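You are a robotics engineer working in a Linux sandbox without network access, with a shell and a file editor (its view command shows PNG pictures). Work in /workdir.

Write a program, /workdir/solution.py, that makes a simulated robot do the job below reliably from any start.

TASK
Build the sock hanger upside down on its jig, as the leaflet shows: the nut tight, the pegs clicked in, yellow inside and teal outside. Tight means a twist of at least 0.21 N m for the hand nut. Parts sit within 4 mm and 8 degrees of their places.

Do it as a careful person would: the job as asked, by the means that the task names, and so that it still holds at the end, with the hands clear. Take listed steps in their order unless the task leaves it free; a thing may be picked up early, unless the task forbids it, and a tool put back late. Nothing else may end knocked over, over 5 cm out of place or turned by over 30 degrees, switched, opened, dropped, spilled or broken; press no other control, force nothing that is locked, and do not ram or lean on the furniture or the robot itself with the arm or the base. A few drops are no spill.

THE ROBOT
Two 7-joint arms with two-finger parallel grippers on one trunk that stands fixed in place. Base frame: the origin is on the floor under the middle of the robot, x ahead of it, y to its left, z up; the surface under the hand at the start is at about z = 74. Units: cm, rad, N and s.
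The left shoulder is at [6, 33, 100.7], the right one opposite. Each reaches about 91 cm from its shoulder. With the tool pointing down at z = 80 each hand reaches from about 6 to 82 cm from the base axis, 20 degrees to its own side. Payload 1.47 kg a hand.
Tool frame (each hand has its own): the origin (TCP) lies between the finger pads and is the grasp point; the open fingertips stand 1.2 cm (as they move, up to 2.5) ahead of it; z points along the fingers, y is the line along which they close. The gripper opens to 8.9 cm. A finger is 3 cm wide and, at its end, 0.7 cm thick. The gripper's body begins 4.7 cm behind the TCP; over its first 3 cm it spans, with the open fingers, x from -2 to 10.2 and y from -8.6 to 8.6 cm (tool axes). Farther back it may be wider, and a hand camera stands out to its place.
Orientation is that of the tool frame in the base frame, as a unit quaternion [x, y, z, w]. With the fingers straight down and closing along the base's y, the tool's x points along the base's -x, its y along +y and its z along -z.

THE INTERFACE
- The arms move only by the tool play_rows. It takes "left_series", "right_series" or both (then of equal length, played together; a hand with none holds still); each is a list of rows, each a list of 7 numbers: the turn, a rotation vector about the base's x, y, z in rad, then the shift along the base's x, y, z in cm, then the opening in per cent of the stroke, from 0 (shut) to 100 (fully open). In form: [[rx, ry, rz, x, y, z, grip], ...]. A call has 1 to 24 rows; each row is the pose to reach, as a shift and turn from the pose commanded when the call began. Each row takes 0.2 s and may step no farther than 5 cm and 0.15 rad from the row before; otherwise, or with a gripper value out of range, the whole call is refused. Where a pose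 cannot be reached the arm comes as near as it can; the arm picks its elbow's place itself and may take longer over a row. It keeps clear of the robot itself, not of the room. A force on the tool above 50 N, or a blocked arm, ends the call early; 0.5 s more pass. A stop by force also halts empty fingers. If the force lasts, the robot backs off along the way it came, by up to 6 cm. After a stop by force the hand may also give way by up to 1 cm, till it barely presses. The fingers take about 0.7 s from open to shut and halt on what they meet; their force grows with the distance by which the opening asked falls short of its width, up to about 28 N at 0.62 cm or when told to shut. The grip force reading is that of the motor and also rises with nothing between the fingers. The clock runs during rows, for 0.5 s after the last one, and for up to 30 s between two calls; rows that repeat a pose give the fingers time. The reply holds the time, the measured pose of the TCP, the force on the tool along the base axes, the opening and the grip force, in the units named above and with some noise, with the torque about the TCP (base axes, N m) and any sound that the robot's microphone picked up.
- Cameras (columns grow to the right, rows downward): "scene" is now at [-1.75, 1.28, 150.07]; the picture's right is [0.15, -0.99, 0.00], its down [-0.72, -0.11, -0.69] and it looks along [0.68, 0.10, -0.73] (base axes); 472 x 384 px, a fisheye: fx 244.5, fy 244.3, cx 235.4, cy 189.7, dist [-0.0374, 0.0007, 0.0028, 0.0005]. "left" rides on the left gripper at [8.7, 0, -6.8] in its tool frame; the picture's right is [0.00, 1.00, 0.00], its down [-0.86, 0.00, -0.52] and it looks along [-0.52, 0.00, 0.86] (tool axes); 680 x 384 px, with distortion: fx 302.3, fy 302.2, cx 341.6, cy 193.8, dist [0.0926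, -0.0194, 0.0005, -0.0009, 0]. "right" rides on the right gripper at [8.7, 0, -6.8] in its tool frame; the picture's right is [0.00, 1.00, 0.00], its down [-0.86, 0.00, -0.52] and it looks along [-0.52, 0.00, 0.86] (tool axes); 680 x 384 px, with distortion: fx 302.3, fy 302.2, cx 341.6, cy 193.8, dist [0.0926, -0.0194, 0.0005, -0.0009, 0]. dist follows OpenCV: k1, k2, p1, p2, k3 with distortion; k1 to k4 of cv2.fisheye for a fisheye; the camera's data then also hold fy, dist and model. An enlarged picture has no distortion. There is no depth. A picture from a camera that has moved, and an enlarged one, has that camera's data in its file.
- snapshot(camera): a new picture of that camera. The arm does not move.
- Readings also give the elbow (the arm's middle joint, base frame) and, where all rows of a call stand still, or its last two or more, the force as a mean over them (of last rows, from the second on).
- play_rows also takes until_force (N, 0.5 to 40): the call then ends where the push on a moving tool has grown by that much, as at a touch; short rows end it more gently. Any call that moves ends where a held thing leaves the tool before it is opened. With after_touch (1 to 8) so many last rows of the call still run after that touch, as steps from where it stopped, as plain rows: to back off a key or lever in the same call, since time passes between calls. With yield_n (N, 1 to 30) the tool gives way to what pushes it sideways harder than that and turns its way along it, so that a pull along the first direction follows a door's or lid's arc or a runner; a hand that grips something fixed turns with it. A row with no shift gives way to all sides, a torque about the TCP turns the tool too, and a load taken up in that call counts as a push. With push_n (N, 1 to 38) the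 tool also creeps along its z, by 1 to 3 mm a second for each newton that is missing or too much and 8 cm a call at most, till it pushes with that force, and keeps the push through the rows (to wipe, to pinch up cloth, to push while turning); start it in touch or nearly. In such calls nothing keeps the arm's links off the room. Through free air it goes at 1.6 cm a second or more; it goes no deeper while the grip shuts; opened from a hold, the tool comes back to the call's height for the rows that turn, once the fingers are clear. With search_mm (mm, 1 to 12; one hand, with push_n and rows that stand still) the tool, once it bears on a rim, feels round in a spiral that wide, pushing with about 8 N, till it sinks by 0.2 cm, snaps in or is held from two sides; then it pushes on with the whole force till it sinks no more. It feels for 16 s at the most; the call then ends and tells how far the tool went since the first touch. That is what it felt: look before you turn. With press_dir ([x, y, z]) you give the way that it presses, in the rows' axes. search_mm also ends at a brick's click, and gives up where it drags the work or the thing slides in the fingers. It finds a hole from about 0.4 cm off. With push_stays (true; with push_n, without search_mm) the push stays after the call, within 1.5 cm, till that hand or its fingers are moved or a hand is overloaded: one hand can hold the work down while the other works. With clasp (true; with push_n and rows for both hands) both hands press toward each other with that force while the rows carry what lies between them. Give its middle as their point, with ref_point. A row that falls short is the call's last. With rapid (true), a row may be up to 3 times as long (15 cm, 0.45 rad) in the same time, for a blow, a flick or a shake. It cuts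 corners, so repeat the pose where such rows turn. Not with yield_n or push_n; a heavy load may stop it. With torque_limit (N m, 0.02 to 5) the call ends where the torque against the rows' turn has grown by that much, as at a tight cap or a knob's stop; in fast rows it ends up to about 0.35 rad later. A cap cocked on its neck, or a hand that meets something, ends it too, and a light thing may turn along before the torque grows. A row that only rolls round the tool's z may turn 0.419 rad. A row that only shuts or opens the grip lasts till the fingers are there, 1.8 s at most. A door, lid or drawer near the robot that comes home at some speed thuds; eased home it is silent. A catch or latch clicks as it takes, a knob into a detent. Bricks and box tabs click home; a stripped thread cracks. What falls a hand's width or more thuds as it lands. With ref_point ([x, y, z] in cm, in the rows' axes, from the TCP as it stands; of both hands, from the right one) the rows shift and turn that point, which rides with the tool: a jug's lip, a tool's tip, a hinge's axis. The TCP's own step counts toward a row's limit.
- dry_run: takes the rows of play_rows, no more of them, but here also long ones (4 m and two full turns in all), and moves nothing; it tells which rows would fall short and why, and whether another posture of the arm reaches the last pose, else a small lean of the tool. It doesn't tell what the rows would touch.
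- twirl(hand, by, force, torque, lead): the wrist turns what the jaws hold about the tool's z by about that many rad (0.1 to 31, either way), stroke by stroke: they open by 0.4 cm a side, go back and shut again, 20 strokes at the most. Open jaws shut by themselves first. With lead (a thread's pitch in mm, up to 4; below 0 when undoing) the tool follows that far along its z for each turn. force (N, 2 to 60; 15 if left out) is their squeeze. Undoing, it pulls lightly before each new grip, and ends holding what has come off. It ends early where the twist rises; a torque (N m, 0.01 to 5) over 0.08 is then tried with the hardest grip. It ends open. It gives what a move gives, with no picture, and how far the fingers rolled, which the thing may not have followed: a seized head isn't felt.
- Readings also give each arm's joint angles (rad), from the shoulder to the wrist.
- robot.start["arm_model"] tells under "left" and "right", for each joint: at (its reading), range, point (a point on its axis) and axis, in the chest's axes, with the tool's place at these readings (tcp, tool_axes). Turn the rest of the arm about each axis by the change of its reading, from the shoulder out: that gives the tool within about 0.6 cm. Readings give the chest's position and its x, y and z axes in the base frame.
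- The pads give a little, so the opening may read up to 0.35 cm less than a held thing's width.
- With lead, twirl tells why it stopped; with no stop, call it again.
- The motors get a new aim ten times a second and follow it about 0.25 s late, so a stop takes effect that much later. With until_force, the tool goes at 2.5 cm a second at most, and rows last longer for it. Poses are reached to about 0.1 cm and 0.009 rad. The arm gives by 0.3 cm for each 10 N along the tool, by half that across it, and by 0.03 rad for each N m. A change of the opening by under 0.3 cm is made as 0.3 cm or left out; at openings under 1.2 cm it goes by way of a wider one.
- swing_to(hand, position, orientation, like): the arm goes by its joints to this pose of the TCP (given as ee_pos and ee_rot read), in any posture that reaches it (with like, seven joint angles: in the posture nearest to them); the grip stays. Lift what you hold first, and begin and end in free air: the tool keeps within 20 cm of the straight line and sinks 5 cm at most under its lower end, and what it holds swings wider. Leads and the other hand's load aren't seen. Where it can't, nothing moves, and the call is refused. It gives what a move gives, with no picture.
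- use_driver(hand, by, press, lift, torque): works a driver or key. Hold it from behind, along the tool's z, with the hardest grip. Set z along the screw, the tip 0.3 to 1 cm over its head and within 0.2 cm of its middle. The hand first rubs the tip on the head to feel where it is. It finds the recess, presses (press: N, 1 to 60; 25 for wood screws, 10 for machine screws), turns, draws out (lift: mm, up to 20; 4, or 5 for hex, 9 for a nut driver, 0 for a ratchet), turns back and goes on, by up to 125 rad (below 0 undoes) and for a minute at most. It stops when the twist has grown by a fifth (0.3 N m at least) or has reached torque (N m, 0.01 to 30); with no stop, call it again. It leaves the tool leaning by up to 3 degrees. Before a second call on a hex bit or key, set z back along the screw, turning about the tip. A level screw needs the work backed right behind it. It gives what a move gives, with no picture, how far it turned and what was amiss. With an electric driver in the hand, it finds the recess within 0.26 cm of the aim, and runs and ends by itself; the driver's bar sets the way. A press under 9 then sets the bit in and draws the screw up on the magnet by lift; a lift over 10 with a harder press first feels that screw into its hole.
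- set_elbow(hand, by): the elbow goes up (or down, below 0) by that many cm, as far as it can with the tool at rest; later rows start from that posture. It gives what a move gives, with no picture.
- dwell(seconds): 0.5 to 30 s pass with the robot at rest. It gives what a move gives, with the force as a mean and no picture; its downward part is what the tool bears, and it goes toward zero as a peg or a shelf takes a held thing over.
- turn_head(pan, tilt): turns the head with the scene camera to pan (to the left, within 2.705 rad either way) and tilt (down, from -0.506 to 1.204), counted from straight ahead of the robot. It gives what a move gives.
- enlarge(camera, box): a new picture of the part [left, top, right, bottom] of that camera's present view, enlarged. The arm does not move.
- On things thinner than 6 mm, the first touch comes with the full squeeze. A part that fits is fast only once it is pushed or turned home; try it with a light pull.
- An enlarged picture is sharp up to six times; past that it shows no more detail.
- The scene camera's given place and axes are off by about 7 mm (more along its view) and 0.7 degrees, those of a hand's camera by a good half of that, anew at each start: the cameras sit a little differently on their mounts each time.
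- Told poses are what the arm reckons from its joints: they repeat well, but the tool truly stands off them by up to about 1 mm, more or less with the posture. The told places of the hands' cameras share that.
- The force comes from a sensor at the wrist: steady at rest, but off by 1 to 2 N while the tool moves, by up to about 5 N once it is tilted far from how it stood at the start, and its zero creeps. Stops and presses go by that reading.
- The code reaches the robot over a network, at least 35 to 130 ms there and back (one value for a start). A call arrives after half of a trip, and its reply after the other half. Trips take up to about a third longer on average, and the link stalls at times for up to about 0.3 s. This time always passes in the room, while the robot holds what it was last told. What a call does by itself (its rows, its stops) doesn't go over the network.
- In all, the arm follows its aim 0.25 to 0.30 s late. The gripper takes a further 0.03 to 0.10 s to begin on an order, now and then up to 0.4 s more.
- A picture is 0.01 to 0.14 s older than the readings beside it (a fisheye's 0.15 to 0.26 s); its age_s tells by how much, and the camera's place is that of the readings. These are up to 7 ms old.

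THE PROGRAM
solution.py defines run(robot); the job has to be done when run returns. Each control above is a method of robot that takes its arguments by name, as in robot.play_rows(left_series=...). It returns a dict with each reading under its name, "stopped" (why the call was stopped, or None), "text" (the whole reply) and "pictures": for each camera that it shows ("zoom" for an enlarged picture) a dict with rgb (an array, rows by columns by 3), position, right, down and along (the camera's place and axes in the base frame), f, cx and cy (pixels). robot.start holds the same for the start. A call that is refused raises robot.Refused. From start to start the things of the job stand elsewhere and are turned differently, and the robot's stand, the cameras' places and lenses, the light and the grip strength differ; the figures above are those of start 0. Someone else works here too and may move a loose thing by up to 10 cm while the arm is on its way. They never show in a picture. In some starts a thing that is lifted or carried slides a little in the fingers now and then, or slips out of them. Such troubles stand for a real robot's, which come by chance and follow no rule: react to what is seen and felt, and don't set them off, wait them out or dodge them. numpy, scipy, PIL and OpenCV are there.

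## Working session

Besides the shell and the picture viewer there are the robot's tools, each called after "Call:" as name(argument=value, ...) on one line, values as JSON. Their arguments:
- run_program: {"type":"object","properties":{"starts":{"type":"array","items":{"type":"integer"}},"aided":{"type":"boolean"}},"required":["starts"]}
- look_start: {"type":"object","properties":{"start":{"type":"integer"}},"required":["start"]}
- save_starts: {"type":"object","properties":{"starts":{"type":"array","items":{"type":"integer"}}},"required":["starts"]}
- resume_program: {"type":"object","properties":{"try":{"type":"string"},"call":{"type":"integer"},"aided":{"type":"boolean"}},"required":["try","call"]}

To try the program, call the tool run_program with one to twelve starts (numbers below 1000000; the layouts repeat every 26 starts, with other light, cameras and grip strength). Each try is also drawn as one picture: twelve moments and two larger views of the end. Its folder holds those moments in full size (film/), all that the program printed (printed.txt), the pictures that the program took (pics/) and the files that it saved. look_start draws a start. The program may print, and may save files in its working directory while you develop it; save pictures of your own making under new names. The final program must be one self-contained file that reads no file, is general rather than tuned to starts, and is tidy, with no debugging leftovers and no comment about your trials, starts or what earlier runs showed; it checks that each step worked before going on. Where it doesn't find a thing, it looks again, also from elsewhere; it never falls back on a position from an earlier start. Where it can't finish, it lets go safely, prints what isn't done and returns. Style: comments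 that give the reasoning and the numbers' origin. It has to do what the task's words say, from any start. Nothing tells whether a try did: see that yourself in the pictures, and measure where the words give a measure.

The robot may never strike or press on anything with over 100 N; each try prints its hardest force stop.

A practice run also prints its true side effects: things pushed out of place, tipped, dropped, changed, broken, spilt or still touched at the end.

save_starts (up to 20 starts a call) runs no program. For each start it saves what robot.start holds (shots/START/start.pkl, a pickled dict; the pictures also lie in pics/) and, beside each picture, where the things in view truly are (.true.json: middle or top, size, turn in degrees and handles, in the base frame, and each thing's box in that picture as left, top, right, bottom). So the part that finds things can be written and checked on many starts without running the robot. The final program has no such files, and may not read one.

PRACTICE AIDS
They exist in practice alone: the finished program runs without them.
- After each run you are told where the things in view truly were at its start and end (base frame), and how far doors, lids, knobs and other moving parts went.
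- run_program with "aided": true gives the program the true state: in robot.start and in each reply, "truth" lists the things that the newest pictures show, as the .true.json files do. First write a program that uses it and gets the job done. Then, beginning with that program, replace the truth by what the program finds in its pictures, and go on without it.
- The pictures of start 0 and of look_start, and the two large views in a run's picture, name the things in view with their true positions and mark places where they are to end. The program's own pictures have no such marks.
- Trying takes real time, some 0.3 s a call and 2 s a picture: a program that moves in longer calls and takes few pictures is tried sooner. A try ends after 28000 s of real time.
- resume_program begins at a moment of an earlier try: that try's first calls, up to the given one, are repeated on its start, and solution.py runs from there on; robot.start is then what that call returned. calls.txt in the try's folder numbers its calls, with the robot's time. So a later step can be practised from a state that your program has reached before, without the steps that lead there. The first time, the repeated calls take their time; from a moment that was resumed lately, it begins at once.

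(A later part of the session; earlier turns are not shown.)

```bash
cd /workdir; cat src/a_head.py src/c_hand.py
```

```text
"""Builds the sock hanger upside down on its jig: six arms, the locking disc, the hand nut, the yellow and the teal pegs.

Lengths are cm, angles rad, forces N; poses are 4x4 matrices in the base frame unless a name says otherwise.
The hanger's arms are called bars here, to tell them from the robot's arms.
"""
import contextlib
import copy
import functools
import itertools
from collections import namedtuple

import cv2
import numpy as np
from scipy.ndimage import gaussian_filter1d, map_coordinates
from scipy.spatial.transform import Rotation

# ---------------------------------------------------------------- sizes of the kit, measured in its pictures and by touch
TABLE = 74.0
JIG_TOP, JIG_RADIUS, JIG_THICK = 81.68, 15.5, 1.35
JIG_LEG = (11.2, 9.95, 1.55)                         # half its length, how far it stands to the side, half its thickness
HUB_RADIUS = 4.68                                    # of the jig's opening; the hub lies flush in it and can spin
PIN_CIRCLE, PIN_HEIGHT = 2.7, 1.25
RIB_END, RIB_HEIGHT = 4.6, 1.0
STUD_HEIGHT = 4.65
# A bar's frame: origin on its upper face over the pin's hole, x toward the sockets.
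BAR_FROM, BAR_TO, BAR_WIDTH, BAR_HEIGHT = -0.65, 13.05, 1.2, 1.4
SOCKET = {'yellow': 5.8, 'teal': 11.8}
PIN_HOLE_RADIUS, SOCKET_RADIUS, RING_RADIUS = 0.385, 0.3, 0.52
# The disc's and the nut's frames: origin in the middle of the upper face.
DISC_RADIUS, DISC_PLATE, DISC_HEIGHT, BOSS_RADIUS, DISC_BORE = 4.4, 0.4, 1.6, 1.5, 0.55
NUT_RADIUS, NUT_WIDTH, NUT_HEIGHT, NUT_BORE = 1.57, 3.3, 1.4, 0.52       # the radius is the mean, the width is over its lobes
# A peg's frame: origin at the stem's tip, z up the peg, x across its two levers.
PEG_HEIGHT, PEG_THICK, PEG_PLUG = 7.3, 1.2, 0.8
PEG_IN_RACK = TABLE + 0.7
RACK_PITCH, RACK_SIZE = (4.5, 4.2), (12.8, 15.8, 1.5)
# The leaflet's frame: origin in the middle of its front foot, x toward its back.
LEAFLET_WIDTH, LEAFLET_HEIGHT, LEAFLET_SETBACK, LEAFLET_DEPTH = 42.0, 26.6, 14.1, 19.0

# ---------------------------------------------------------------- the robot, from its description and its arm model
STROKE = 8.9
UPPER_ARM, FOREARM, WRIST_OFFSET, WRIST_TO_TCP = 29.77, 35.12, 7.6, 24.68
FOREARM_SKEW = 0.22                                  # of the fifth joint's axis from the line between elbow and wrist
FINGERS_DOWN = np.diag([-1.0, 1.0, -1.0, 1.0])
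CAMERA_MOUNT = np.array([[0, -0.8559, -0.5171, 8.7], [1, 0, 0, 0], [0, -0.5171, 0.8559, -6.84], [0, 0, 0, 1]])
UP = np.array([0.0, 0.0, 1.0])


class Trouble(Exception):
    """A step did not work out; the caller tidies up, looks again and tries anew."""


class DeadEnd(Trouble):
    """A trouble that another try would not mend."""


class Stuck(DeadEnd):
    """No part of the kind that is due can be seen or reached."""


# ---------------------------------------------------------------- poses
def shift(x=0.0, y=0.0, z=0.0):
    pose = np.eye(4)
    pose[:3, 3] = x, y, z
    return pose


def turn(x=0.0, y=0.0, z=0.0):
    pose = np.eye(4)
    pose[:3, :3] = Rotation.from_rotvec([x, y, z]).as_matrix()
    return pose


def nudge(six):
    """A small change of pose: a shift, then a turn."""
    return shift(*six[:3]) @ turn(*six[3:6])


def shifts(offsets):
    poses = np.tile(np.eye(4), (len(offsets), 1, 1))
    poses[:, :3, 3] = offsets
    return poses


def turns(vectors):
    poses = np.tile(np.eye(4), (len(vectors), 1, 1))
    poses[:, :3, :3] = Rotation.from_rotvec(vectors).as_matrix()
    return poses


def inverse(pose):
    return np.linalg.inv(pose)


def carry(pose, points):
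    """Points given in a pose's frame, in the frame that the pose is given in; takes stacks of poses too."""
    return np.asarray(points, float) @ np.swapaxes(pose[..., :3, :3], -1, -2) + pose[..., None, :3, 3]


def unit(vectors):
    return vectors / np.maximum(np.linalg.norm(vectors, axis=-1, keepdims=True), 1e-9)


def heading(pose):
    return np.arctan2(pose[1, 0], pose[0, 0])


def nearest_turn(angle, to, period=2 * np.pi):
    return to + (angle - to + period / 2) % period - period / 2


def turn_between(start, end):
    return Rotation.from_matrix(end[:3, :3] @ start[:3, :3].T).as_rotvec()


def distance(a, b):
    return float(np.linalg.norm(a[:3, 3] - b[:3, 3]))


def near(a, b, shift_within, turn_within):
    return distance(a, b) < shift_within and np.linalg.norm(turn_between(a, b)) < turn_within


def spokes(count):
    angles = np.arange(count) * 2 * np.pi / count
    return np.stack([np.cos(angles), np.sin(angles), np.zeros(count)], 1)


def grid(*axes):
    return np.array(list(itertools.product(*axes)), float)


def sheet(middle, half, cell):
    """A level square of points round middle: x grows with the row, y with the column."""
    steps = cell * np.arange(-round(half / cell), round(half / cell) + 1)
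    return np.asarray(middle, float) + np.stack(np.meshgrid(steps, steps, [0.0], indexing='ij'), -1)[:, :, 0]


def line(start, end, spacing=1.0):
    start, end = np.asarray(start, float), np.asarray(end, float)
    return np.linspace(start, end, int(np.ceil(np.linalg.norm(end - start) / spacing)) + 1)


# ---------------------------------------------------------------- what the hand must keep clear of
def beyond(over):
    """The gap to a solid from how far points lie beyond its faces; as in all solids' gap, each point is a column."""
    return np.sqrt(np.square(np.maximum(over, 0)).sum(0)) + np.minimum(over.max(0), 0)


class Box:
    def __init__(self, pose, low, high):
        self.pose = pose @ shift(*np.add(low, high) / 2)
        self.half = np.subtract(high, low) / 2
        self.middle, self.extent = self.pose[:3, 3], abs(self.pose[:3, :3]) @ self.half

    def gap(self, points):
        return beyond(abs(self.pose[:3, :3].T @ (points - self.middle[:, None])) - self.half[:, None])


class Easel(Box):
    """The leaflet: a box with its front cut back along the printed face."""

    def __init__(self, pose):
        super().__init__(pose, (0, -LEAFLET_WIDTH / 2, 0), (LEAFLET_DEPTH, LEAFLET_WIDTH / 2, LEAFLET_HEIGHT))
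        self.foot, self.normal = pose[:3, 3], pose[:3, :3] @ unit(np.array([-LEAFLET_HEIGHT, 0, LEAFLET_SETBACK]))

    def gap(self, points):
        """It topples at a touch and its place is known less well than the jig's, so it counts 0.5 cm larger."""
        return np.maximum(super().gap(points), self.normal @ (points - self.foot[:, None])) - 0.5


class Drum:
    """An upright cylinder."""

    def __init__(self, centre, radius, low, high):
        self.middle, self.extent = np.array([centre[0], centre[1], (low + high) / 2]), np.array([radius, radius, (high - low) / 2])

    def gap(self, points):
        x, y, z = points - self.middle[:, None]
        return beyond(np.array([np.sqrt(x * x + y * y) - self.extent[0], abs(z) - self.extent[2]]))


def clearance(points, solids, most=5.0):
    """For each point, the gap to the nearest solid, or to the table, which fingertips may come 0.15 cm nearer to."""
    columns = points.reshape(-1, 3).T.copy()
    gap = np.minimum(columns[2] - TABLE + 0.15, most)
    middles, extents = np.reshape([(solid.middle, solid.extent + most + 0.5) for solid in solids], (-1, 2, 3)).swapaxes(0, 1)
    for k in np.flatnonzero(((middles - extents < columns.max(1)) & (middles + extents > columns.min(1))).all(1)):
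        close = np.flatnonzero((abs(columns - middles[k, :, None]) < extents[k, :, None]).all(0))
        gap[close] = np.minimum(gap[close], solids[k].gap(columns[:, close]))
    return gap.reshape(points.shape[:-1])


def tip_ahead(opening):
    """How far the fingertips stand ahead of the TCP: they swing on links 5.47 cm long, farthest out at 1.8 cm open."""
    return 2.52 - 5.47 + np.sqrt(5.47 ** 2 - (opening / 2 - 0.9) ** 2)


@functools.lru_cache(maxsize=None)
def hand_points(opening):
    """Points on the hand's skin in the tool frame, from its side views, and the gap that each has to keep."""
    side, tip = opening / 2, tip_ahead(opening)
    knuckle, elbow = (side + 1.75, tip - 4.6), (5.3 + 0.38 * opening, -4.1 - 0.035 * opening ** 2)
    finger = np.vstack([grid(np.linspace(-1.5, 1.5, 5), [side + 0.1, side + 0.78], [tip, tip - 1, tip - 2.5, tip - 4]),
                        grid([-0.9, 0, 0.9], [side + 1.35], [tip - 1, tip - 2.2, tip - 3.4])])
    link = np.vstack([line((x, *start), (x, *end)) for x in (-0.9, 0.9)
                      for start, end in ((knuckle, elbow), (elbow, (5.1, -9.0)))])
    body = [grid([-half, 0, half] if z > -5 else [-half, half], np.linspace(-5.15, 5.15, 8), [z])
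            for z, half in ((-4.7, 2.1), (-6.2, 2.3), (-8, 2.6), (-10, 2.9), (-12.5, 3.3), (-15.5, 3.75))]
    body += [grid([-1.5, 0, 1.5], [-5.15, 5.15], [-6.2, -8, -10, -12.5, -15.5]),
             grid([-5.5, -4.3], [-1.6, 0, 1.6], [-8, -10, -12])]                       # the box on the hand's back
    body += [line((start[0], y, start[1]), (end[0], y, end[1]), 1.3) for y in (-1.3, 0, 1.3)
             for start, end in (((7.3, -7.4), (9.5, -6.2)), ((9.5, -6.2), (11, -8.8)), ((3.6, -11.5), (7.3, -8.8)))]  # camera
    body += [radius * spokes(12) + [0, 0, z] for radius, z in ((5.4, -17), (6, -21), (7, -25), (7, -30))]   # wrist
    parts = [finger, finger * [1, -1, 1], link, link * [1, -1, 1], np.vstack(body)]
    return np.vstack(parts), np.concatenate([np.full(len(part), gap) for part, gap in zip(parts, (0.22, 0.22, 0.35, 0.35, 0.45))])


def finger_pieces(opening):
    """What the hand's camera sees of the fingers, as convex pieces in the tool frame, a little enlarged."""
    side, tip = opening / 2, tip_ahead(opening)
    pieces = [grid([-1.55, 1.55], [side - 0.08, side + 0.85], [tip + 0.1, tip - 5.0]),
              grid([-1.1, 1.1], [side, side + 1.45], [tip - 0.8, tip - 5.0]),
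              np.vstack([grid([-1.2, 1.2], [side + 0.3, side + 2.4], [tip - 3.4]), grid([-1.2, 1.2], [side + 1.5, 5.9 + 0.38 * opening], [-5.5])])]
    return pieces + [piece * [1, -1, 1] for piece in pieces]


# A wide open finger's outline: the pad's tip and far side, the finger's tip and back, and its rib; y counts from the pad.
FINGER_EDGES = [Edge.straight(np.multiply(start, [1, side, 1]), np.multiply(end, [1, side, 1]), np.multiply(outward, [1, side, 1]), (0.5, 0.5, 0.5), 0.12)
                .moved(shift(y=side * (STROKE - 0.01) / 2)) for side in (-1, 1) for start, end, outward in (
                    ((1.1, 0, 1.03), (-1.1, 0, 1.03), (0, 0, 1)), ((-1.45, 0, 0.5), (-1.45, 0, -2.2), (-1, 0, 0)),
                    ((1.5, 0.3, 1.02), (1.5, 0.6, 1.02), (0, 0, 1)), ((1.5, 0.76, 0.7), (1.5, 0.76, -0.6), (0, 1, 0)),
                    ((0.9, 1.3, -1.3), (0.9, 1.3, -2.3), (0, 1, 0)))]


# ---------------------------------------------------------------- a hand
class Hand:
    def __init__(self, robot, side):
        self.robot, self.side = robot, side
        self.sign = 1 if side == 'left' else -1
        self.shoulder = np.add(robot.start['chest position'], robot.start['arm_model'][side]['point'][1])
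        self.mount, self.parked, self.sag = CAMERA_MOUNT, False, 0.0
        self.clicked = False
        self.take_up(None)
        self.note(robot.start)
        self.opening = self.width                    # as asked for; width is as read

    def call(self, control, **arguments):
        try:
            return self.note(getattr(self.robot, control)(**arguments))
        except self.robot.Refused as refusal:
            raise Trouble(f'the robot refused a move: {refusal}') from refusal

    def note(self, reply):
        self.reply = reply
        self.pose = shift(*reply[self.side + '_ee_pos']) @ shift(z=-self.sag)
        self.pose[:3, :3] = Rotation.from_quat(reply[self.side + '_ee_rot']).as_matrix()
        self.width = reply[self.side + '_grip_width']
        self.joints = np.array(reply[self.side + '_joint angles'])
        self.force = np.array(reply.get(self.side + '_mean force', reply[self.side + '_contact_force']), float)
        self.twist = reply[self.side + '_ft_torque'][2]
        self.clicked |= 'snap' in str(reply.get('heard'))
        return reply

    def take_up(self, kind, held=None, span=0.0):
        """Notes what the fingers hold: its kind, its pose in the tool frame and its width between them."""
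        self.kind, self.held, self.span = kind, held, span

    def correct_height(self, view, sag):
        """The tool truly stands a millimetre or two off its told height; this takes in what a picture shows of that."""
        self.sag += sag
        for pose in (self.pose, view.pose, view.tool):
            pose[2, 3] -= sag

    # ---- reach
    def posture(self, poses):
        """For each tool pose, the span from the shoulder to the wrist, and the spin from where the last joint ends.

        That joint cannot turn the camera past the forearm; an elbow that leans moves that place by up to 0.4 rad.
        """
        axis = poses[..., :3, 2]
        back = self.shoulder - (poses[..., :3, 3] - WRIST_TO_TCP * axis)
        along = (back * axis).sum(-1)
        across = back - along[..., None] * axis
        spin = np.arctan2((np.cross(poses[..., :3, 0], unit(across)) * axis).sum(-1), (poses[..., :3, 0] * unit(across)).sum(-1))
        return np.hypot(np.linalg.norm(across, axis=-1) - WRIST_OFFSET, along), spin % (2 * np.pi)

    def bend(self, poses):
        """For each tool pose, how far the wrist bends down from the forearm's axis, with the elbow up.

        Near zero the fifth joint whirls round, and the wrist may come out of it flipped, with little reach left.
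        """
        axis = poses[..., :3, 2]
        wrist = poses[..., :3, 3] - WRIST_TO_TCP * axis - self.shoulder
        normal = unit(np.cross(UP, wrist))
        wrist = wrist + WRIST_OFFSET * np.cross(normal, axis)
        span = np.linalg.norm(wrist, axis=-1)
        sag = np.arccos(np.clip((FOREARM ** 2 + span ** 2 - UPPER_ARM ** 2) / (2 * FOREARM * span), -1, 1)) + FOREARM_SKEW
        return np.arctan2((np.cross(unit(wrist), axis) * normal).sum(-1), (unit(wrist) * axis).sum(-1)) - sag

    def stretch(self, poses):
        """For each tool pose, the cm by which the arm could still stretch or fold, or its wrist straighten; a rad counts 30 cm."""
        span = self.posture(poses)[0]
        return np.minimum(np.minimum(UPPER_ARM + FOREARM - span, span - 15.0), 30 * (self.bend(poses) - 0.05))

    def slack(self, poses):
        """For each tool pose, the cm that the arm has to spare with its elbow up; below zero it is out of reach."""
        return np.minimum(self.stretch(poses), 30 * (np.pi - 0.5 - abs(self.posture(poses)[1] - np.pi)))

    def room(self, poses, opening, solids):
        """For each tool pose, by how much the hand keeps more than its gaps, and the forearm 1 cm.

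        The forearm is about 10 cm thick and, with the elbow up, stays above the line from the wrist to the shoulder.
        """
        points, gaps = hand_points(round(opening, 1))
        wrists = poses[:, :3, 3] - WRIST_TO_TCP * poses[:, :3, 2]
        forearm = wrists[:, None] + unit(self.shoulder - wrists)[:, None] * np.arange(4, 36, 2)[:, None]
        underside = (forearm[:, :, None] + np.vstack([-5 * UP, 4 * spokes(6) - 3 * UP])).reshape(len(poses), -1, 3)
        return np.minimum((clearance(carry(poses, points), solids) - gaps).min(-1), clearance(underside, solids).min(-1) - 1.0)

    def effort(self, start, end):
        """A cost for the time that it takes from poses to poses."""
        return 0.01 * np.linalg.norm(end[..., :3, 3] - start[..., :3, 3], axis=-1) + 0.12 * abs(self.posture(end)[1] - self.posture(start)[1])

    def coordinates(self, pose):
        """Range, bearing and height from the shoulder, the tool's lean, and its spin from the last joint's end."""
        x, y = pose[:2, 3] - self.shoulder[:2]
        bearing = np.arctan2(y, x)
        normal = np.cross(-UP, pose[:3, 2])
        lean = unit(normal) * np.arccos(np.clip(-pose[2, 2], -1, 1))
        spin = heading(turn(*-lean) @ pose @ FINGERS_DOWN) - bearing
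        return np.array([np.hypot(x, y), bearing, pose[2, 3], *lean[:2], nearest_turn(spin, self.posture(pose)[1])])

    def standing(self):
        """The coordinates as the tool stands; near the last joint's end only its reading tells on which side the spin is."""
        coordinates = self.coordinates(self.pose)
        return np.r_[coordinates[:5], nearest_turn(coordinates[5], np.pi + self.sign * self.joints[6])]

    def pose_at(self, coordinates):
        reach, bearing, z, lean_x, lean_y, spin = coordinates
        place = shift(*(self.shoulder[:2] + reach * np.array([np.cos(bearing), np.sin(bearing)])), z)
        return place @ turn(lean_x, lean_y) @ turn(z=spin + bearing) @ FINGERS_DOWN

    # ---- moves
    def rows(self, poses):
        return [[*map(float, turn_between(self.pose, pose)), *map(float, pose[:3, 3] - self.pose[:3, 3]),
                 float(np.clip(100 * self.opening / STROKE, 0, 100))] for pose in poses]

    def play(self, poses, **options):
        """Plays poses as rows, twenty to a call so that no call turns by half a turn; ends at the first stop."""
        for first in range(0, len(poses), 20):
            if self.call('play_rows', **{self.side + '_series': self.rows(poses[first:first + 20])}, **options)['stopped']:
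                break
        return self.reply['stopped']

    def move(self, goal, step=2.0, rest=0, **options):
        """Goes in a straight line, step cm to a row."""
        twist, way = turn_between(self.pose, goal), goal[:3, 3] - self.pose[:3, 3]
        count = int(max(1, np.ceil(np.linalg.norm(way) / step), np.ceil(np.linalg.norm(twist) / 0.12)))
        poses = []
        for part in np.arange(1, count + 1) / count:
            poses.append(turn(*twist * part) @ self.pose)
            poses[-1][:3, 3] = self.pose[:3, 3] + way * part
        return self.play(poses + [goal] * rest, **options)

    def feel(self, goal, force, step=0.5):
        """Goes slowly, and stops where it meets something."""
        return self.move(goal, step, until_force=force)

    def grip(self, opening):
        self.opening = opening
        return self.play([self.pose] * 2)

    def holds(self, width):
        """The pads give, so the opening may read 0.35 cm under a held thing's width."""
        return self.opening == 0 and width - 0.45 < self.width < width + 0.35

    def route(self, goal, solids):
        """The lowest way to a pose that the arm reaches and that keeps 1.5 cm more than the hand's gaps, else the best."""
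        start, end = self.standing(), self.coordinates(goal)
        best = (-np.inf, None)
        for rise, draw in sorted(grid([0, 3, 6, 10, 14, 19, 25], [0, 3, 7, 12, 18]).tolist(), key=sum):
            corners = [start, start.copy(), end.copy(), end]
            for corner in corners[1:3]:
                corner[0] = min(corner[0], max(start[0], end[0], 55.0) - draw)
                corner[2] = max(corner[2], min(start[2], end[2]) + rise)
            poses = []
            for a, b in zip(corners, corners[1:]):
                length = np.hypot(np.hypot(b[0] - a[0], max(a[0], b[0]) * (b[1] - a[1])), b[2] - a[2])
                angle = np.linalg.norm([b[3] - a[3], b[4] - a[4], b[5] - a[5] + b[1] - a[1]])
                count = int(np.ceil(max(length / 4.0, angle / 0.125) - 0.01))
                poses += [self.pose_at(a + (b - a) * k / (2 * count)) for k in range(1, 2 * count + 1)]
            poses = np.array([self.pose] + poses)
            room, slack = self.room(poses, max(self.opening, self.width), solids), self.stretch(poses)
            if self.kind:
                room = np.minimum(room, clearance(carry(poses @ self.held, self.kind.skin), solids).min(1) - 0.2)
            # Near its two ends the way need only be as free as those are.
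            ends = [np.linalg.norm(poses[:, :3, 3] - poses[k, :3, 3], axis=1) for k in (0, -1)]
            need = np.minimum(1.5, np.minimum(room[0] + 0.1 * ends[0], room[-1] + 0.1 * ends[1]) - 0.05)
            merit = min((room - need).min(), slack.min() - min(0.5, slack[0], slack[-1]) + 0.1)
            if merit >= 0:
                return list(poses[2::2])
            if (room >= np.minimum(need, 0)).all() and merit > best[0]:
                best = merit, list(poses[2::2])
        if best[0] < -1.5:
            raise Trouble('no free way')
        return best[1]

    def travel(self, goal, solids):
        """The repeated last row lets the arm come to rest before a picture is taken."""
        stopped = self.play(self.route(goal, solids) + [goal])
        if not stopped:
            self.raise_elbow()
        if not stopped and not near(self.pose, goal, 0.3, 0.03):
            stopped = self.move(goal, rest=1)
        if stopped or distance(self.pose, goal) > 0.6:
            raise Trouble(stopped or 'a pose is out of reach')

    def raise_elbow(self):
        """The arm lets its elbow drift to the side, which costs reach and shifts the last joint's end."""
        wrist = self.pose[:3, 3] - WRIST_TO_TCP * self.pose[:3, 2]
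        if abs((self.reply[self.side + '_elbow'] - self.shoulder) @ unit(np.cross(UP, wrist - self.shoulder))) > 9:
            self.call('set_elbow', hand=self.side, by=20)

    @property
    def flipped(self):
        return self.joints[5] < -0.3 or abs(self.joints[4]) > 2.2

    @property
    def wound_up(self):
        """Whether the shoulder's first and third joints have turned against each other, toward their ends."""
        return abs(self.joints[2]) > 1.5

    def unwind(self, pose):
        """Only at the parking place, since the tool may swing 20 cm wide; the angles are those of a flat posture there."""
        like = [-1.0, -0.5, 0.0, 2.27, 0.0, 1.4, float(self.sign * (self.posture(pose)[1] - np.pi))]
        with contextlib.suppress(Trouble):
            self.call('swing_to', hand=self.side, position=pose[:3, 3].tolist(),
                      orientation=Rotation.from_matrix(pose[:3, :3]).as_quat().tolist(), like=like)

    # ---- pictures
    def look(self):
        return View(self.robot.snapshot(camera=self.side)['pictures'][self.side], self.pose, self.mount, self.width)

    def calibrate(self):
        """Finds how the camera truly sits on the hand, by the dark outline of the wide open fingers; gives the view, or None."""
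        picture = self.robot.snapshot(camera=self.side)['pictures'][self.side]
        view = View(picture)
        view.pose = CAMERA_MOUNT
        # The mounts are said to be off by about 0.4 cm, more along the view, and 0.4 degrees.
        seen, shares = fit([view], lambda view, pose: FINGER_EDGES, np.eye(4), [0.25, 0.25, 0.45, 0.005, 0.005, 0.005],
                           (1.0, 0.4, 0.15, 0.08), CAMERA_MOUNT)
        if shares.mean() < 0.7:
            return None
        self.mount = inverse(seen) @ CAMERA_MOUNT
        return View(picture, self.pose, self.mount, self.width)
```

```bash
cd /workdir; cat src/d_parts.py src/h_plan.py
```

```text
# ---------------------------------------------------------------- the loose parts
def barrel(radius, low, high, count=24):
    return np.vstack([radius * spokes(count) + z * UP for z in (low, high)])


def rounded_box(low, high, cut):
    corners, middle = grid(*zip(low, high)), np.add(low, high) / 2
    return np.vstack([corners - cut * np.sign(corners - middle) * (1 - axis) for axis in np.eye(3)])


def prism(*corners):
    """A piece of a peg, from its outline in x and z."""
    return np.array([(x, y, z) for x, z in corners for y in (-PEG_THICK / 2, PEG_THICK / 2)])


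class Kind:
    """A part's shape and looks.

    pieces are convex, each given by its corners. Going outward over the part's outline the mix of red, green and blue
    rises. face is points that show its colour from any side. circles are the edges of holes and rings in its upper face.
    pinches are the ways to take it, each as the point between the pads, the line along which they close, the width,
    how far the tips reach below it, and a cost. lies are the turns in which it rests on a table.
    """

    def __init__(self, name, tint, mix, pieces, face, circles=(), pinches=(), lies=(np.eye(4),), spacing=0.2):
        self.name, self.tint, self.mix, self.pieces, self.face = name, tint, mix, pieces, face
        self.circles, self.pinches, self.lies, self.spacing = list(circles), pinches, lies, spacing
        self.corners = np.vstack(pieces)
        self.low, self.high = self.corners.min(0), self.corners.max(0)
        self.middle = (self.low + self.high) / 2
        spine = np.eye(3)[np.argmax(self.high - self.low)] * np.max(self.high - self.low) / 2
        self.spine = line(self.middle - 0.9 * spine, self.middle + 0.9 * spine, 0.6)
        self.skin = np.vstack([self.corners, self.spine])

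    def at(self, pose):
        return [carry(pose, piece) for piece in self.pieces]

    def outline(self, view, pose):
        eye = carry(inverse(pose), [view.eye])[0]
        axes = pose[:3, :3].T @ view.pose[:3, :3]
        points, along, inner = [], [], []
        for piece in self.pieces:
            local = (piece - eye) @ axes
            hull = piece[cv2.convexHull((local[:, :2] / np.maximum(local[:, 2:], 0.1)).astype(np.float32), returnPoints=False)[:, 0]]
            sides = np.roll(hull, -1, 0) - hull
            reach = np.r_[0, np.cumsum(np.linalg.norm(sides, axis=1))]
            marks = np.arange(self.spacing / 2, reach[-1], self.spacing)
            which = np.searchsorted(reach, marks) - 1
            along.append(unit(sides[which]))
            points.append(hull[which] + along[-1] * (marks - reach[which])[:, None])
            inner.append(points[-1] - piece.mean(0))
        points, along, inner = np.vstack(points), np.vstack(along), np.vstack(inner)
        outward = unit(np.cross(along, points - eye))
        outward *= np.sign((outward * inner).sum(1))[:, None]
        beyond = points + outward * 2.5 * np.linalg.norm(points - eye, axis=1)[:, None] / view.focal[0]
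        return Edge(points, along, outward, self.mix).only(view.read(view.cover(self.at(pose)), carry(pose, beyond)) < 0.5)

    def edges(self, view, pose):
        facing = unit(view.eye - carry(pose, [self.middle])[0]) @ pose[:3, 2] > 0.3
        return [self.outline(view, pose)] + (self.circles if facing else [])

    def nearest_lie(self, pose):
        return max(self.lies, key=lambda lie: lie[2, :3] @ pose[2, :3])

    def resting(self, point, turned, level):
        """The pose, turned so, with its middle over the point and its lowest corner on the level."""
        pose = turned @ shift(*-self.middle)
        return shift(point[0], point[1], level - carry(pose, self.corners)[:, 2].min()) @ pose


X, Y = np.eye(3)[:2]
RINGS = {'yellow': Edge.circle((SOCKET['yellow'], 0, 0), RING_RADIUS, (0, 0, 1), 24),
         'teal': Edge.circle((SOCKET['teal'], 0, 0), RING_RADIUS, (1, 0, 0), 24)}
# A bar is best held just outside the hub's ribs: near the hole, so that a push on the pin has little leverage on the grip.
BAR = Kind('bar', None, (-0.7, 0, -0.7), [rounded_box((BAR_FROM, -BAR_WIDTH / 2, -BAR_HEIGHT), (BAR_TO, BAR_WIDTH / 2, 0), 0.12)],
           line(X, 11 * X), [Edge.circle((0, 0, 0), PIN_HOLE_RADIUS, (1, 0, 0), 24), *RINGS.values()],
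           [((x, 0, -BAR_HEIGHT / 2), axis, width, 0.4, 0.12 * abs(x - 4.5))
            for x in np.arange(0.5, 13) for axis, width in ((Y, BAR_WIDTH), (UP, BAR_HEIGHT))],
           [turn(x=quarter * np.pi / 2) for quarter in range(4)], spacing=0.5)
DISC = Kind('disc', 'blue', (0.7, 0, -0.7),
            [barrel(DISC_RADIUS, -DISC_HEIGHT, DISC_PLATE - DISC_HEIGHT, 48), barrel(BOSS_RADIUS, -DISC_HEIGHT, 0)],
            barrel(3.6, -1.3, -1.2, 12), [Edge.circle((0, 0, 0), DISC_BORE, (0, 0, 1), 24)],
            [((0, 0, -0.7), axis, 2 * BOSS_RADIUS, 0.3, 0) for axis in spokes(24)[:12]], spacing=0.4)
NUT = Kind('nut', 'red', (-0.7, 0.7, 0), [barrel(NUT_RADIUS, -NUT_HEIGHT, 0)],
           barrel(1.1, -0.7, 0, 12), [Edge.circle((0, 0, 0), NUT_BORE, (1, 0, 0), 24)],
           [((0, 0, -NUT_HEIGHT / 2), axis, NUT_WIDTH, 0.4, 0) for axis in spokes(24)[:12]])
# Plug, collar, rod, the two levers, and the jaws with their nearly parallel waist.
PEG_PIECES = [barrel(0.275, 0, PEG_PLUG, 12), barrel(0.55, PEG_PLUG, 1.3, 16), barrel(0.18, 1.3, 4.4, 8),
              *[prism((side * 0.92, 1.78), (side * 0.7, 1.75), (side * 0.28, 4.45), (side * 0.61, 4.45)) for side in (-1, 1)],
              prism((-0.61, 4.4), (-0.57, 6.0), (-0.3, PEG_HEIGHT), (0.3, PEG_HEIGHT), (0.57, 6.0), (0.61, 4.4))]
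PEG_PINCHES = [((0, 0, 5.6), Y, PEG_THICK, 1.0, 0), ((0, 0, 4.9), Y, PEG_THICK, 1.0, 1.5), ((0, 0, 5.6), X, 1.2, 1.0, 6),
               ((0, 0, 3.0), Y, PEG_THICK, 1.0, 7), ((0, 0, 1.8), X, 1.84, 1.0, 8)]         # by the levers only to fetch a fallen one
PEG_LIES = [turn(x=side * np.pi / 2) for side in (-1, 1)] + [turn(y=side * (np.pi / 2 + 0.08)) for side in (-1, 1)]     # flat, and on a lever
PEGS = {tint: Kind(tint + ' peg', tint, mix, PEG_PIECES, line(2.2 * UP, 6.8 * UP, 0.3), (), PEG_PINCHES, PEG_LIES)
        for tint, mix in (('yellow', (-0.4, 0, 1)), ('teal', (1, -0.6, 0)))}
# The rack's frame: origin in the middle of its board, at the height of the pegs' tips.
BOARD = Kind('rack', 'wood', (-2.0, 2.0, 0), [grid([-0.5, 0.5], [-0.5, 0.5], [0, 1]) * RACK_SIZE + (TABLE - PEG_IN_RACK) * UP], None, spacing=0.5)


class Part:
    """A part and where it is; range is how far the camera was that saw it there."""

    def __init__(self, kind, pose, range=0.0):
        self.kind, self.pose, self.range = kind, pose, range

    @property
    def middle(self):
        return carry(self.pose, [self.kind.middle])[0]

    @property
    def upright(self):
        return self.pose[2, 2] > 0.9

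    def pieces(self):
        return self.kind.at(self.pose)

    def solids(self):
        if self.kind in (DISC, NUT) and self.upright:
            return [Drum(piece.mean(0), np.ptp(piece[:, 0]) / 2, piece[:, 2].min(), piece[:, 2].max()) for piece in self.pieces()]
        return [Box(self.pose, self.kind.low, self.kind.high)]




# ---------------------------------------------------------------- how to take a part and where to put it
APPROACH = 4.5                                       # from here the camera has the whole part between the open fingers
HOVER = {BAR: 3.2, DISC: 5.0, NUT: 3.6, **dict.fromkeys(PEGS.values(), 3.2)}

# Plain grasps come before awkward ones; at last those are tried whose lean and swing lie between the usual steps.
TIERS = [(2.0, 0, 0), (4.0, 0, 0), (6.0, 0, 0)] + [(np.inf, *between) for between in grid([0, -0.05, 0.05], [0, -0.05, 0.05])]

Grasp = namedtuple('Grasp', 'tool held width opening cost')       # held is the part's pose in the tool frame
Target = namedtuple('Target', 'seat pose cost')                   # seat is None for a place to rest and take it anew
Plan = namedtuple('Plan', 'hand part grasp way_out target')


def grasps(part, dearest, more_lean=0.0, more_swing=0.0):
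    """The ways to take a part with the fingers closing level, up to a cost, as a Grasp of arrays.

    A leaning tool holds with the lower corner of its fingertips. Beside the jig's rim or at the end of the arm's reach
    a part is held off the pads' middle (by side), or taken askew (by swing), so that the closing fingers turn it square.
    """
    kind, found = part.kind, []
    leans, swings = 0.15 * np.arange(-7, 8), 0.15 * (np.zeros(1) if kind in (DISC, NUT) else np.arange(-6, 7))
    ways = grid(leans + more_lean, (0, np.pi), swings + more_swing, (1.7, 1.0), [0] if kind is BAR else np.arange(-3, 4) * 0.42)
    costs = abs(ways) @ [1.5, 0, 4, 0, 1.5] + 2 * (ways[:, 2] != 0) + 1.2 * (1.7 - ways[:, 3])
    floor = carry(part.pose, kind.corners)[:, 2].min()
    for point, axis, width, bite, cost in kind.pinches:
        point, across = carry(part.pose, [point])[0], part.pose[:3, :3] @ axis
        if abs(across[2]) > 0.35:
            continue
        down = unit(across * across[2] - UP)
        frame = np.eye(4)
        frame[:3, :3] = np.column_stack([np.cross(across, down), across, down])
        # Where the pinched point lies on the 3 cm wide pad: off its middle, and in from its tip.
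        bite, sine, cosine = min(bite, point[2] - floor - 0.28), np.sin(ways[:, 0]), np.cos(ways[:, 0])
        off = np.sign(sine) * np.maximum(np.minimum(3 * abs(sine), 1.0), 1.5 - (bite - 0.1 * cosine) / (abs(sine) + 1e-6)) + ways[:, 4]
        depth = (bite - 1.5 * abs(sine) + off * sine) / cosine
        fits = (abs(off) < 1.3) & (depth > 0.08) & (cost + costs < dearest)
        if not fits.any():
            continue
        lean, flip, swing, spare, _ = ways[fits].T
        square = frame @ turns(flip[:, None] * UP) @ turns(lean[:, None] * Y) @ shifts(
            np.column_stack([off[fits], 0 * lean, depth[fits] - tip_ahead(width)]))
        found.append(Grasp(shift(*point) @ turns(swing[:, None] * UP) @ square, inverse(shift(*point) @ square) @ part.pose,
                           np.full(len(lean), width), width / np.cos(swing) + 2.4 * abs(np.tan(swing)) + spare, cost + costs[fits]))
    return Grasp(*map(np.concatenate, zip(*found))) if found else None


def seats(bench, kind, shoulder, parts=()):
    """The free seats for these parts. Round ones go on at any spin, and pegs best with their levers along the bar, as in the leaflet.

    Those far from the shoulder are filled first, while there is still a choice among the parts; those beside the rack
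    last, since a peg there stands in the way of taking the others.
    """
    targets, racked = [], [part.middle for part in bench.racked()] if kind in PEGS.values() else []
    for k in sorted(set(range(NEEDED[kind])) - bench.filled[kind]):
        seat = Part(kind, bench.seat(kind, k))
        far = max(0, np.linalg.norm((seat.middle - shoulder)[:2]) - 64)
        close = max([0] + [14 - np.linalg.norm((seat.middle - peg)[:2]) for peg in racked])
        for spin in ([0] if kind is BAR else np.arange(12) * np.pi / 6) if bench.vacant(kind, seat.pose, 0.7, parts) else ():
            across = kind in PEGS.values() and abs(np.sin(spin)) > 0.1
            targets.append(Target(k, seat.pose @ turn(z=spin), 5.0 * across - 0.2 * far + 0.15 * close))
    return targets


def free_places(bench, kind, poses, cost, gap):
    """Targets at those poses that the part can come down on with this gap to everything but what it is to rest on."""
    solids, rises = bench.solids(), np.arange(gap + 1, 9)[:, None, None] * UP
    return [Target(None, pose, cost) for pose in poses if clearance(carry(pose, kind.skin) + rises, solids).min() > gap]


def between_bars(bench, kind, radius, turned):
    """Poses on the jig's plate in each gap between the bars' seats where nothing lies, turned so from the outward direction."""
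    gaps = [bench.jig @ turn(z=heading(bench.hub) + (k + 0.5) * np.pi / 3) @ shift(radius) for k in range(6)]
    poses = [kind.resting(gap[:3, 3], turn(z=heading(gap)) @ pose, JIG_TOP) for gap in gaps for pose in turned]
    return [pose for pose in poses if bench.vacant(kind, pose, 2.2)]


def rests(bench, kind):
    """The rack's empty holes for a peg; for the other parts, places on the jig's plate, which both hands reach."""
    if kind in PEGS.values():
        holes = [hole for hole, _ in rack_slots() if all(distance(hole, taken) > 1 for taken, _ in bench.slots)]
        return free_places(bench, kind, [bench.rack @ hole @ turn(z=spin) for hole in holes for spin in np.arange(12) * np.pi / 6], 6.0, 1.0)
    spins = [turn(z=spin) for spin in np.arange(0, 2 * np.pi, np.pi if kind is BAR else np.pi / 3)]
    return [Target(None, pose, 6.0) for pose in between_bars(bench, kind, 12.3 if kind is BAR else 11.3, spins)]


def tipping_places(bench, bar):
    """For a bar that has rolled: set down on an edge, 1.07 rad back toward upright, it falls the rest of a quarter turn.

    It would fall back from less than 0.86 rad. Its held end and the lower finger have to be beyond the plate's rim.
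    """
    roll = np.arctan2(bar.pose[2, 1], bar.pose[2, 2])
    rolls = [angle - 1.07 * np.sign(angle) for angle in (roll, roll - 2 * np.pi * np.sign(roll)) if abs(angle) < np.pi + 0.5]
    return [Target(None, pose, 6.0) for pose in between_bars(bench, BAR, 13.2, [turn(z=end) @ turn(x=roll) for end in (0, np.pi) for roll in rolls])]


def clearings(bench, kind, pose):
    """Free places on the table on both sides of the jig, for a part to lie there on the side that is undermost in this pose."""
    lie = kind.nearest_lie(pose)
    poses = [kind.resting(bench.jig[:2, 3] + offset, turn(z=spin) @ lie, TABLE)
             for offset in grid([-8, -2, 4, 10], [-38, -32, -26, 26, 32, 38]) for spin in np.arange(8) * np.pi / 4]
    solids = bench.solids()
    return [Target(None, pose, 9.0) for pose in poses if clearance(carry(pose, kind.skin) + 4 * UP, solids).min() > 4 and bench.vacant(kind, pose, 0.5)]


def hold_cost(kind, held):
    """How ill each hold suits the part's seat."""
    tool = inverse(held)
    if kind is BAR:
        # Held far from its hole, a bar turns in the fingers when it meets the pin. The camera sees most from the hole's side.
        tips = carry(tool, [(0, 0, tip_ahead(BAR_WIDTH))])[..., 0, 0]
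        return np.where(tips > 9, np.inf, 0.8 * (tool[..., 0, 0] > 0))
    if kind is NUT:
        # The wrist turns it about the tool's axis.
        return np.where((tool[..., 2, 2] > -np.cos(0.07)) | (np.linalg.norm(held[..., :2, 3], axis=-1) > 0.4), np.inf, 0)
    if kind is DISC:
        return np.zeros(held.shape[:-2])
    return np.where(carry(tool, [(0, 0, tip_ahead(PEG_THICK))])[..., 0, 2] < 2.8, np.inf, 0)       # a peg is pushed home by its jaws


def reach_cost(slack):
    """The arm follows to within 0.1 cm of full stretch, but grows soft in the last half cm."""
    return np.where(slack > 0.12, 0.3 * np.maximum(0, 4 - slack) + 8 * np.maximum(0, 0.7 - slack), np.inf)


def put_costs(hand, kind, tools, helds, targets):
    """What it costs to bring each hold from its tool pose to each target; infinite where the arm does not reach."""
    ends = np.array([target.pose for target in targets]) @ inverse(helds)[:, None]
    slack = np.minimum(hand.slack(ends), hand.slack(shift(z=HOVER[kind] + 3) @ ends))
    costs = np.array([target.cost for target in targets]) + reach_cost(slack - 0.3) + hand.effort(tools[:, None], ends)
    costs += np.where([target.seat is not None for target in targets], hold_cost(kind, helds)[:, None], 0)
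    return np.where(ends[..., 2, 2] < -0.42, costs, np.inf)


def tips_over(tool):
    """Whether one finger is under the part, as when a bar is set on its edge."""
    return abs(tool[2, 1]) > 0.7


def release_opening(tool, width):
    return width + (2.4 if tips_over(tool) else 1.2)


def can_put(hand, held, width, target, solids, least=0.0):
    """Whether the hand has room to come down on the target and to open there."""
    tool = target.pose @ inverse(held)
    return hand.room(shifts(np.array([0, 1.5, 3, 5, 8])[:, None] * UP) @ tool, release_opening(tool, width), solids).min() > least


def way_out(hand, part, grasp, solids):
    """The poses by which hand and part get to where they can rise freely, as from under the jig's rim; None if there are none."""
    if hand.room(grasp.tool @ shifts(np.linspace(-APPROACH, 0, 4)[:, None] * UP), grasp.opening, solids).min() < 0:
        return None
    load = carry(grasp.tool @ grasp.held, part.kind.skin)
    racked = part.kind in PEGS.values() and part.upright
    first = UP * (PEG_PLUG + 0.25 if racked else 0.3)
    gap = clearance(load + first, solids).min()
    if gap < 0.1 and np.linalg.norm(turn_between(grasp.tool @ grasp.held, part.pose)) > 0.01:
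        return None                                  # the closing fingers would turn it against something
    backs = [-far * grasp.tool[:3, 2] for far in (3, 6, 9)]
    for aside in [UP, 2.5 * UP] + backs + [far * ray + rise * UP for far in (1.5, 3, 5, 8, 11) for rise in (1.5, 3.5) for ray in spokes(12)]:
        offsets = first + np.vstack([line(0 * UP, aside), aside + line(UP, 8 * UP)])
        gaps, path = clearance(load + offsets[:, None], solids).min(1), shifts(offsets) @ grasp.tool
        if gaps.min() > min(gap - 0.02, 0.35) and gaps[-9:].min() > 0.6 and hand.slack(path).min() > 0:
            room = hand.room(path, grasp.width, solids)
            tight = np.flatnonzero(room[-8:] < 0.3)
            if room.min() > 0:
                return [path[0], path[-9], *path[-8:][tight[-1:]]]
    return None


def hidden_share(eyes, points, solids):
    """For each eye, the share of the points that the solids hide from it."""
    return (clearance(np.linspace(points + 0.5 * UP, eyes[..., None, :], 25)[1:], solids).min(0) < 0.1).mean(-1)


def nearest_shoulder(hands, parts):
    return min((hand.shoulder for hand in hands), key=lambda shoulder: sum(np.linalg.norm(part.middle - shoulder) for part in parts))


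def open_grasps(part, tier, solids):
    """The grasps of a tier, less those that a few of the hand's points already rule out."""
    grasp = grasps(part, *tier)
    if grasp is None:
        return None
    openings, free = grasp.opening.round(1), np.zeros(len(grasp.cost), bool)
    for opening in np.unique(openings):
        free[openings == opening] = clearance(carry(grasp.tool[openings == opening], hand_points(opening)[0][::7]), solids).min(-1) > 0.2
    return Grasp(*(field[free] for field in grasp)) if free.any() else None


def plan_transfer(bench, hands, parts, targets, tier, shunned=(), useful=lambda target: True):
    """The cheapest way to take one of the parts to one of the useful targets, or None.

    Reach is weighed for all ways at once; room takes longer and is checked in the order of cost.
    Tool poses near the shunned ones have failed before.
    """
    ways, solids = [], {part: bench.solids(but=part) for part in parts}
    for part in parts if targets else ():
        grasp = open_grasps(part, tier, solids[part])
        for hand in hands if grasp else ():
            slack = np.min([hand.slack(tool) for tool in (grasp.tool, grasp.tool @ shift(z=-APPROACH), shift(z=8) @ grasp.tool)], 0)
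            cost = grasp.cost + reach_cost(slack) + hand.effort(hand.pose, grasp.tool) + 0.6 * hand.parked
            for pose in shunned:
                cost = cost + 2 * np.exp(-((grasp.tool - pose)[:, :3] ** 2 * [4, 4, 4, 0.1]).sum((1, 2)))
            reached = np.argsort(cost)[:min((cost < tier[0] + 3).sum(), 1500)]
            costs = cost[reached, None] + put_costs(hand, part.kind, grasp.tool[reached], grasp.held[reached], targets)
            ways += [(row.min(), hand, part, Grasp(*(field[k] for field in grasp)), row) for k, row in zip(reached, costs)]
    best = (np.inf, None)
    for least, hand, part, grasp, row in sorted(ways, key=lambda way: way[0]):
        if least >= best[0]:
            break
        out = way_out(hand, part, grasp, solids[part])
        if out and hidden_share((grasp.tool @ shift(z=-APPROACH) @ hand.mount)[:3, 3], carry(part.pose, part.kind.face), solids[part]) > 0.5:
            row = row + 3                            # the last look would not show the part
        for index in np.argsort(row) if out else ():
            if row[index] < best[0] and can_put(hand, grasp.held, grasp.width, targets[index], solids[part]) and useful(targets[index]):
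                best = row[index], Plan(hand, part, grasp, out, targets[index])
    return best[1]


def leads_on(bench, hands, kind, tier, onward):
    """A test of whether a part that is put on a target can be taken from there to one of the onward(part) targets."""
    verdicts = {}

    def useful(target):
        key, part = target.pose.tobytes(), Part(kind, target.pose)
        if key not in verdicts:
            verdicts[key] = target.seat is not None or plan_transfer(bench, hands, [part], onward(part), tier)
        return verdicts[key]

    return useful


def plan_next(bench, hands, parts, shunned):
    """For each tier of grasps the direct way comes before the one by a resting place; a clearing is the last resort."""
    kind = parts[0].kind
    goals, stops = seats(bench, kind, nearest_shoulder(hands, parts), parts), rests(bench, kind)
    rolled = [part for part in parts if kind is BAR and not part.upright]
    to_seat = leads_on(bench, hands, kind, TIERS[0], lambda part: goals)
    to_stop = leads_on(bench, hands, kind, (8.0, 0, 0), lambda part: tipping_places(bench, part) if kind is BAR and not part.upright else goals + stops)
    for tier in TIERS:
        plan = plan_transfer(bench, hands, parts, goals, tier, shunned) or plan_transfer(bench, hands, parts, stops, tier, shunned, to_seat)
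        for part in rolled:
            plan = plan or plan_transfer(bench, hands, [part], tipping_places(bench, part), tier, shunned)
        for part in parts if tier[0] == np.inf else ():
            plan = plan or plan_transfer(bench, hands, [part], clearings(bench, kind, part.pose), tier, shunned, to_stop)
        if plan:
            return plan
    return None


def plan_drag(bench, hands, part):
    """For a lying part that no grasp gets at: a hand, its pose with the shut fingertips on the part, and the way to draw it.

    A leaning tool bears with the lower edge of its fingertips. The best way ends with most free space over and round the part.
    """
    solids, spine, skin = bench.solids(but=part), carry(part.pose, part.kind.spine), carry(part.pose, part.kind.skin)
    ways = np.vstack([far * spokes(12) for far in (2.5, 5, 8)])
    paths = np.linspace(0 * ways, ways, 9, axis=1)
    gaps = clearance(skin + 0.4 * UP + paths[:, :, None], solids).min(-1)
    space = np.minimum(clearance(spine + ways[:, None, None] + np.arange(2, 12, 2)[:, None, None] * UP, solids), 4).mean((1, 2))
    stays = np.linalg.norm((part.middle + ways - bench.jig[:3, 3])[:, :2], axis=1) < (JIG_RADIUS - 1.5 if part.middle[2] > JIG_TOP else 45)
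    costs = np.where((gaps.min(1) > np.minimum(gaps[:, 0] - 0.1, 0.2)) & stays, 0.04 * np.linalg.norm(ways, axis=1) - space, np.inf)
    lean, spin = grid([0, 0.25, -0.25, 0.5, -0.5, 0.75, -0.75, 1.0, -1.0], np.arange(12) * np.pi / 6).T
    tips = turns(spin[:, None] * UP) @ FINGERS_DOWN @ turns(lean[:, None] * Y) @ shifts(np.outer(1.4 * np.sign(lean), X) - tip_ahead(0) * UP)
    points = sorted(spine[1:-1:2] + (skin[:, 2].max() - part.middle[2]) * UP, key=lambda point: np.linalg.norm(point - part.middle))
    tools = np.array([shift(*point) @ tip for tip in tips for point in points])
    for hand in sorted(hands, key=lambda hand: np.linalg.norm(hand.shoulder - part.middle)):
        free = [tool for tool in tools[np.minimum(hand.slack(tools), hand.slack(tools @ shift(z=-APPROACH))) > 1]
                if hand.room(tool @ shifts(np.linspace(-APPROACH, 0, 3)[:, None] * UP), 0, solids).min() > 0]
        for k in np.argsort(costs)[:min(np.isfinite(costs).sum(), 12)]:
            for tool in free:
                path = shifts(np.vstack([paths[k], ways[k] + 3 * UP])) @ tool
                if hand.slack(path).min() > 0.5 and hand.room(path, 0, solids).min() > 0:
                    return hand, tool, ways[k]
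    return None


def plan_put(bench, hand, kind, held, targets, useful=lambda target: True):
    """The best target for what the hand holds as it does now, or None; the fingers' gap may be used up for that."""
    costs = put_costs(hand, kind, hand.pose[None], held[None], targets)[0] if targets else []
    reached, solids = [targets[k] for k in np.argsort(costs) if np.isfinite(costs[k])], bench.solids()
    return next((target for target in reached if can_put(hand, held, hand.span, target, solids, -0.22) and useful(target)), None)


def vantage(bench, hands, points, far):
    """A hand and a tool pose from which its camera sees most of the points past the jig and the leaflet, from this far."""
    tilt, bearing, roll = grid([0.1, 0.35, 0.6, 0.85], np.arange(12) * np.pi / 6, np.arange(12) * np.pi / 6).T
    # The fingers hide the lower third of the picture, so the camera aims 0.15 rad under the points.
    cameras = (shift(*points.mean(0)) @ turns(bearing[:, None] * UP) @ turns(tilt[:, None] * Y) @ turns(roll[:, None] * UP)
               @ shift(z=far) @ turn(x=np.pi - 0.15))
    hidden = hidden_share(cameras[:, :3, 3], points, bench.furniture())
    ways = []
    for hand in hands:
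        tools = cameras @ inverse(hand.mount)
        costs = 5 * hidden + tilt + (1 + tools[:, 2, 2]) * 3 + 2 * hand.effort(hand.pose, tools) + 0.3 * hand.parked
        ways += [(cost, hand, tool) for cost, tool, slack in zip(costs, tools, hand.slack(tools)) if slack > 2 and tool[2, 2] < -0.65]
    solids = bench.solids()
    for _, hand, tool in sorted(ways, key=lambda way: way[0]):
        if hand.room(tool[None], STROKE, solids)[0] > 2.5:
            return hand, tool
    return None, None
```

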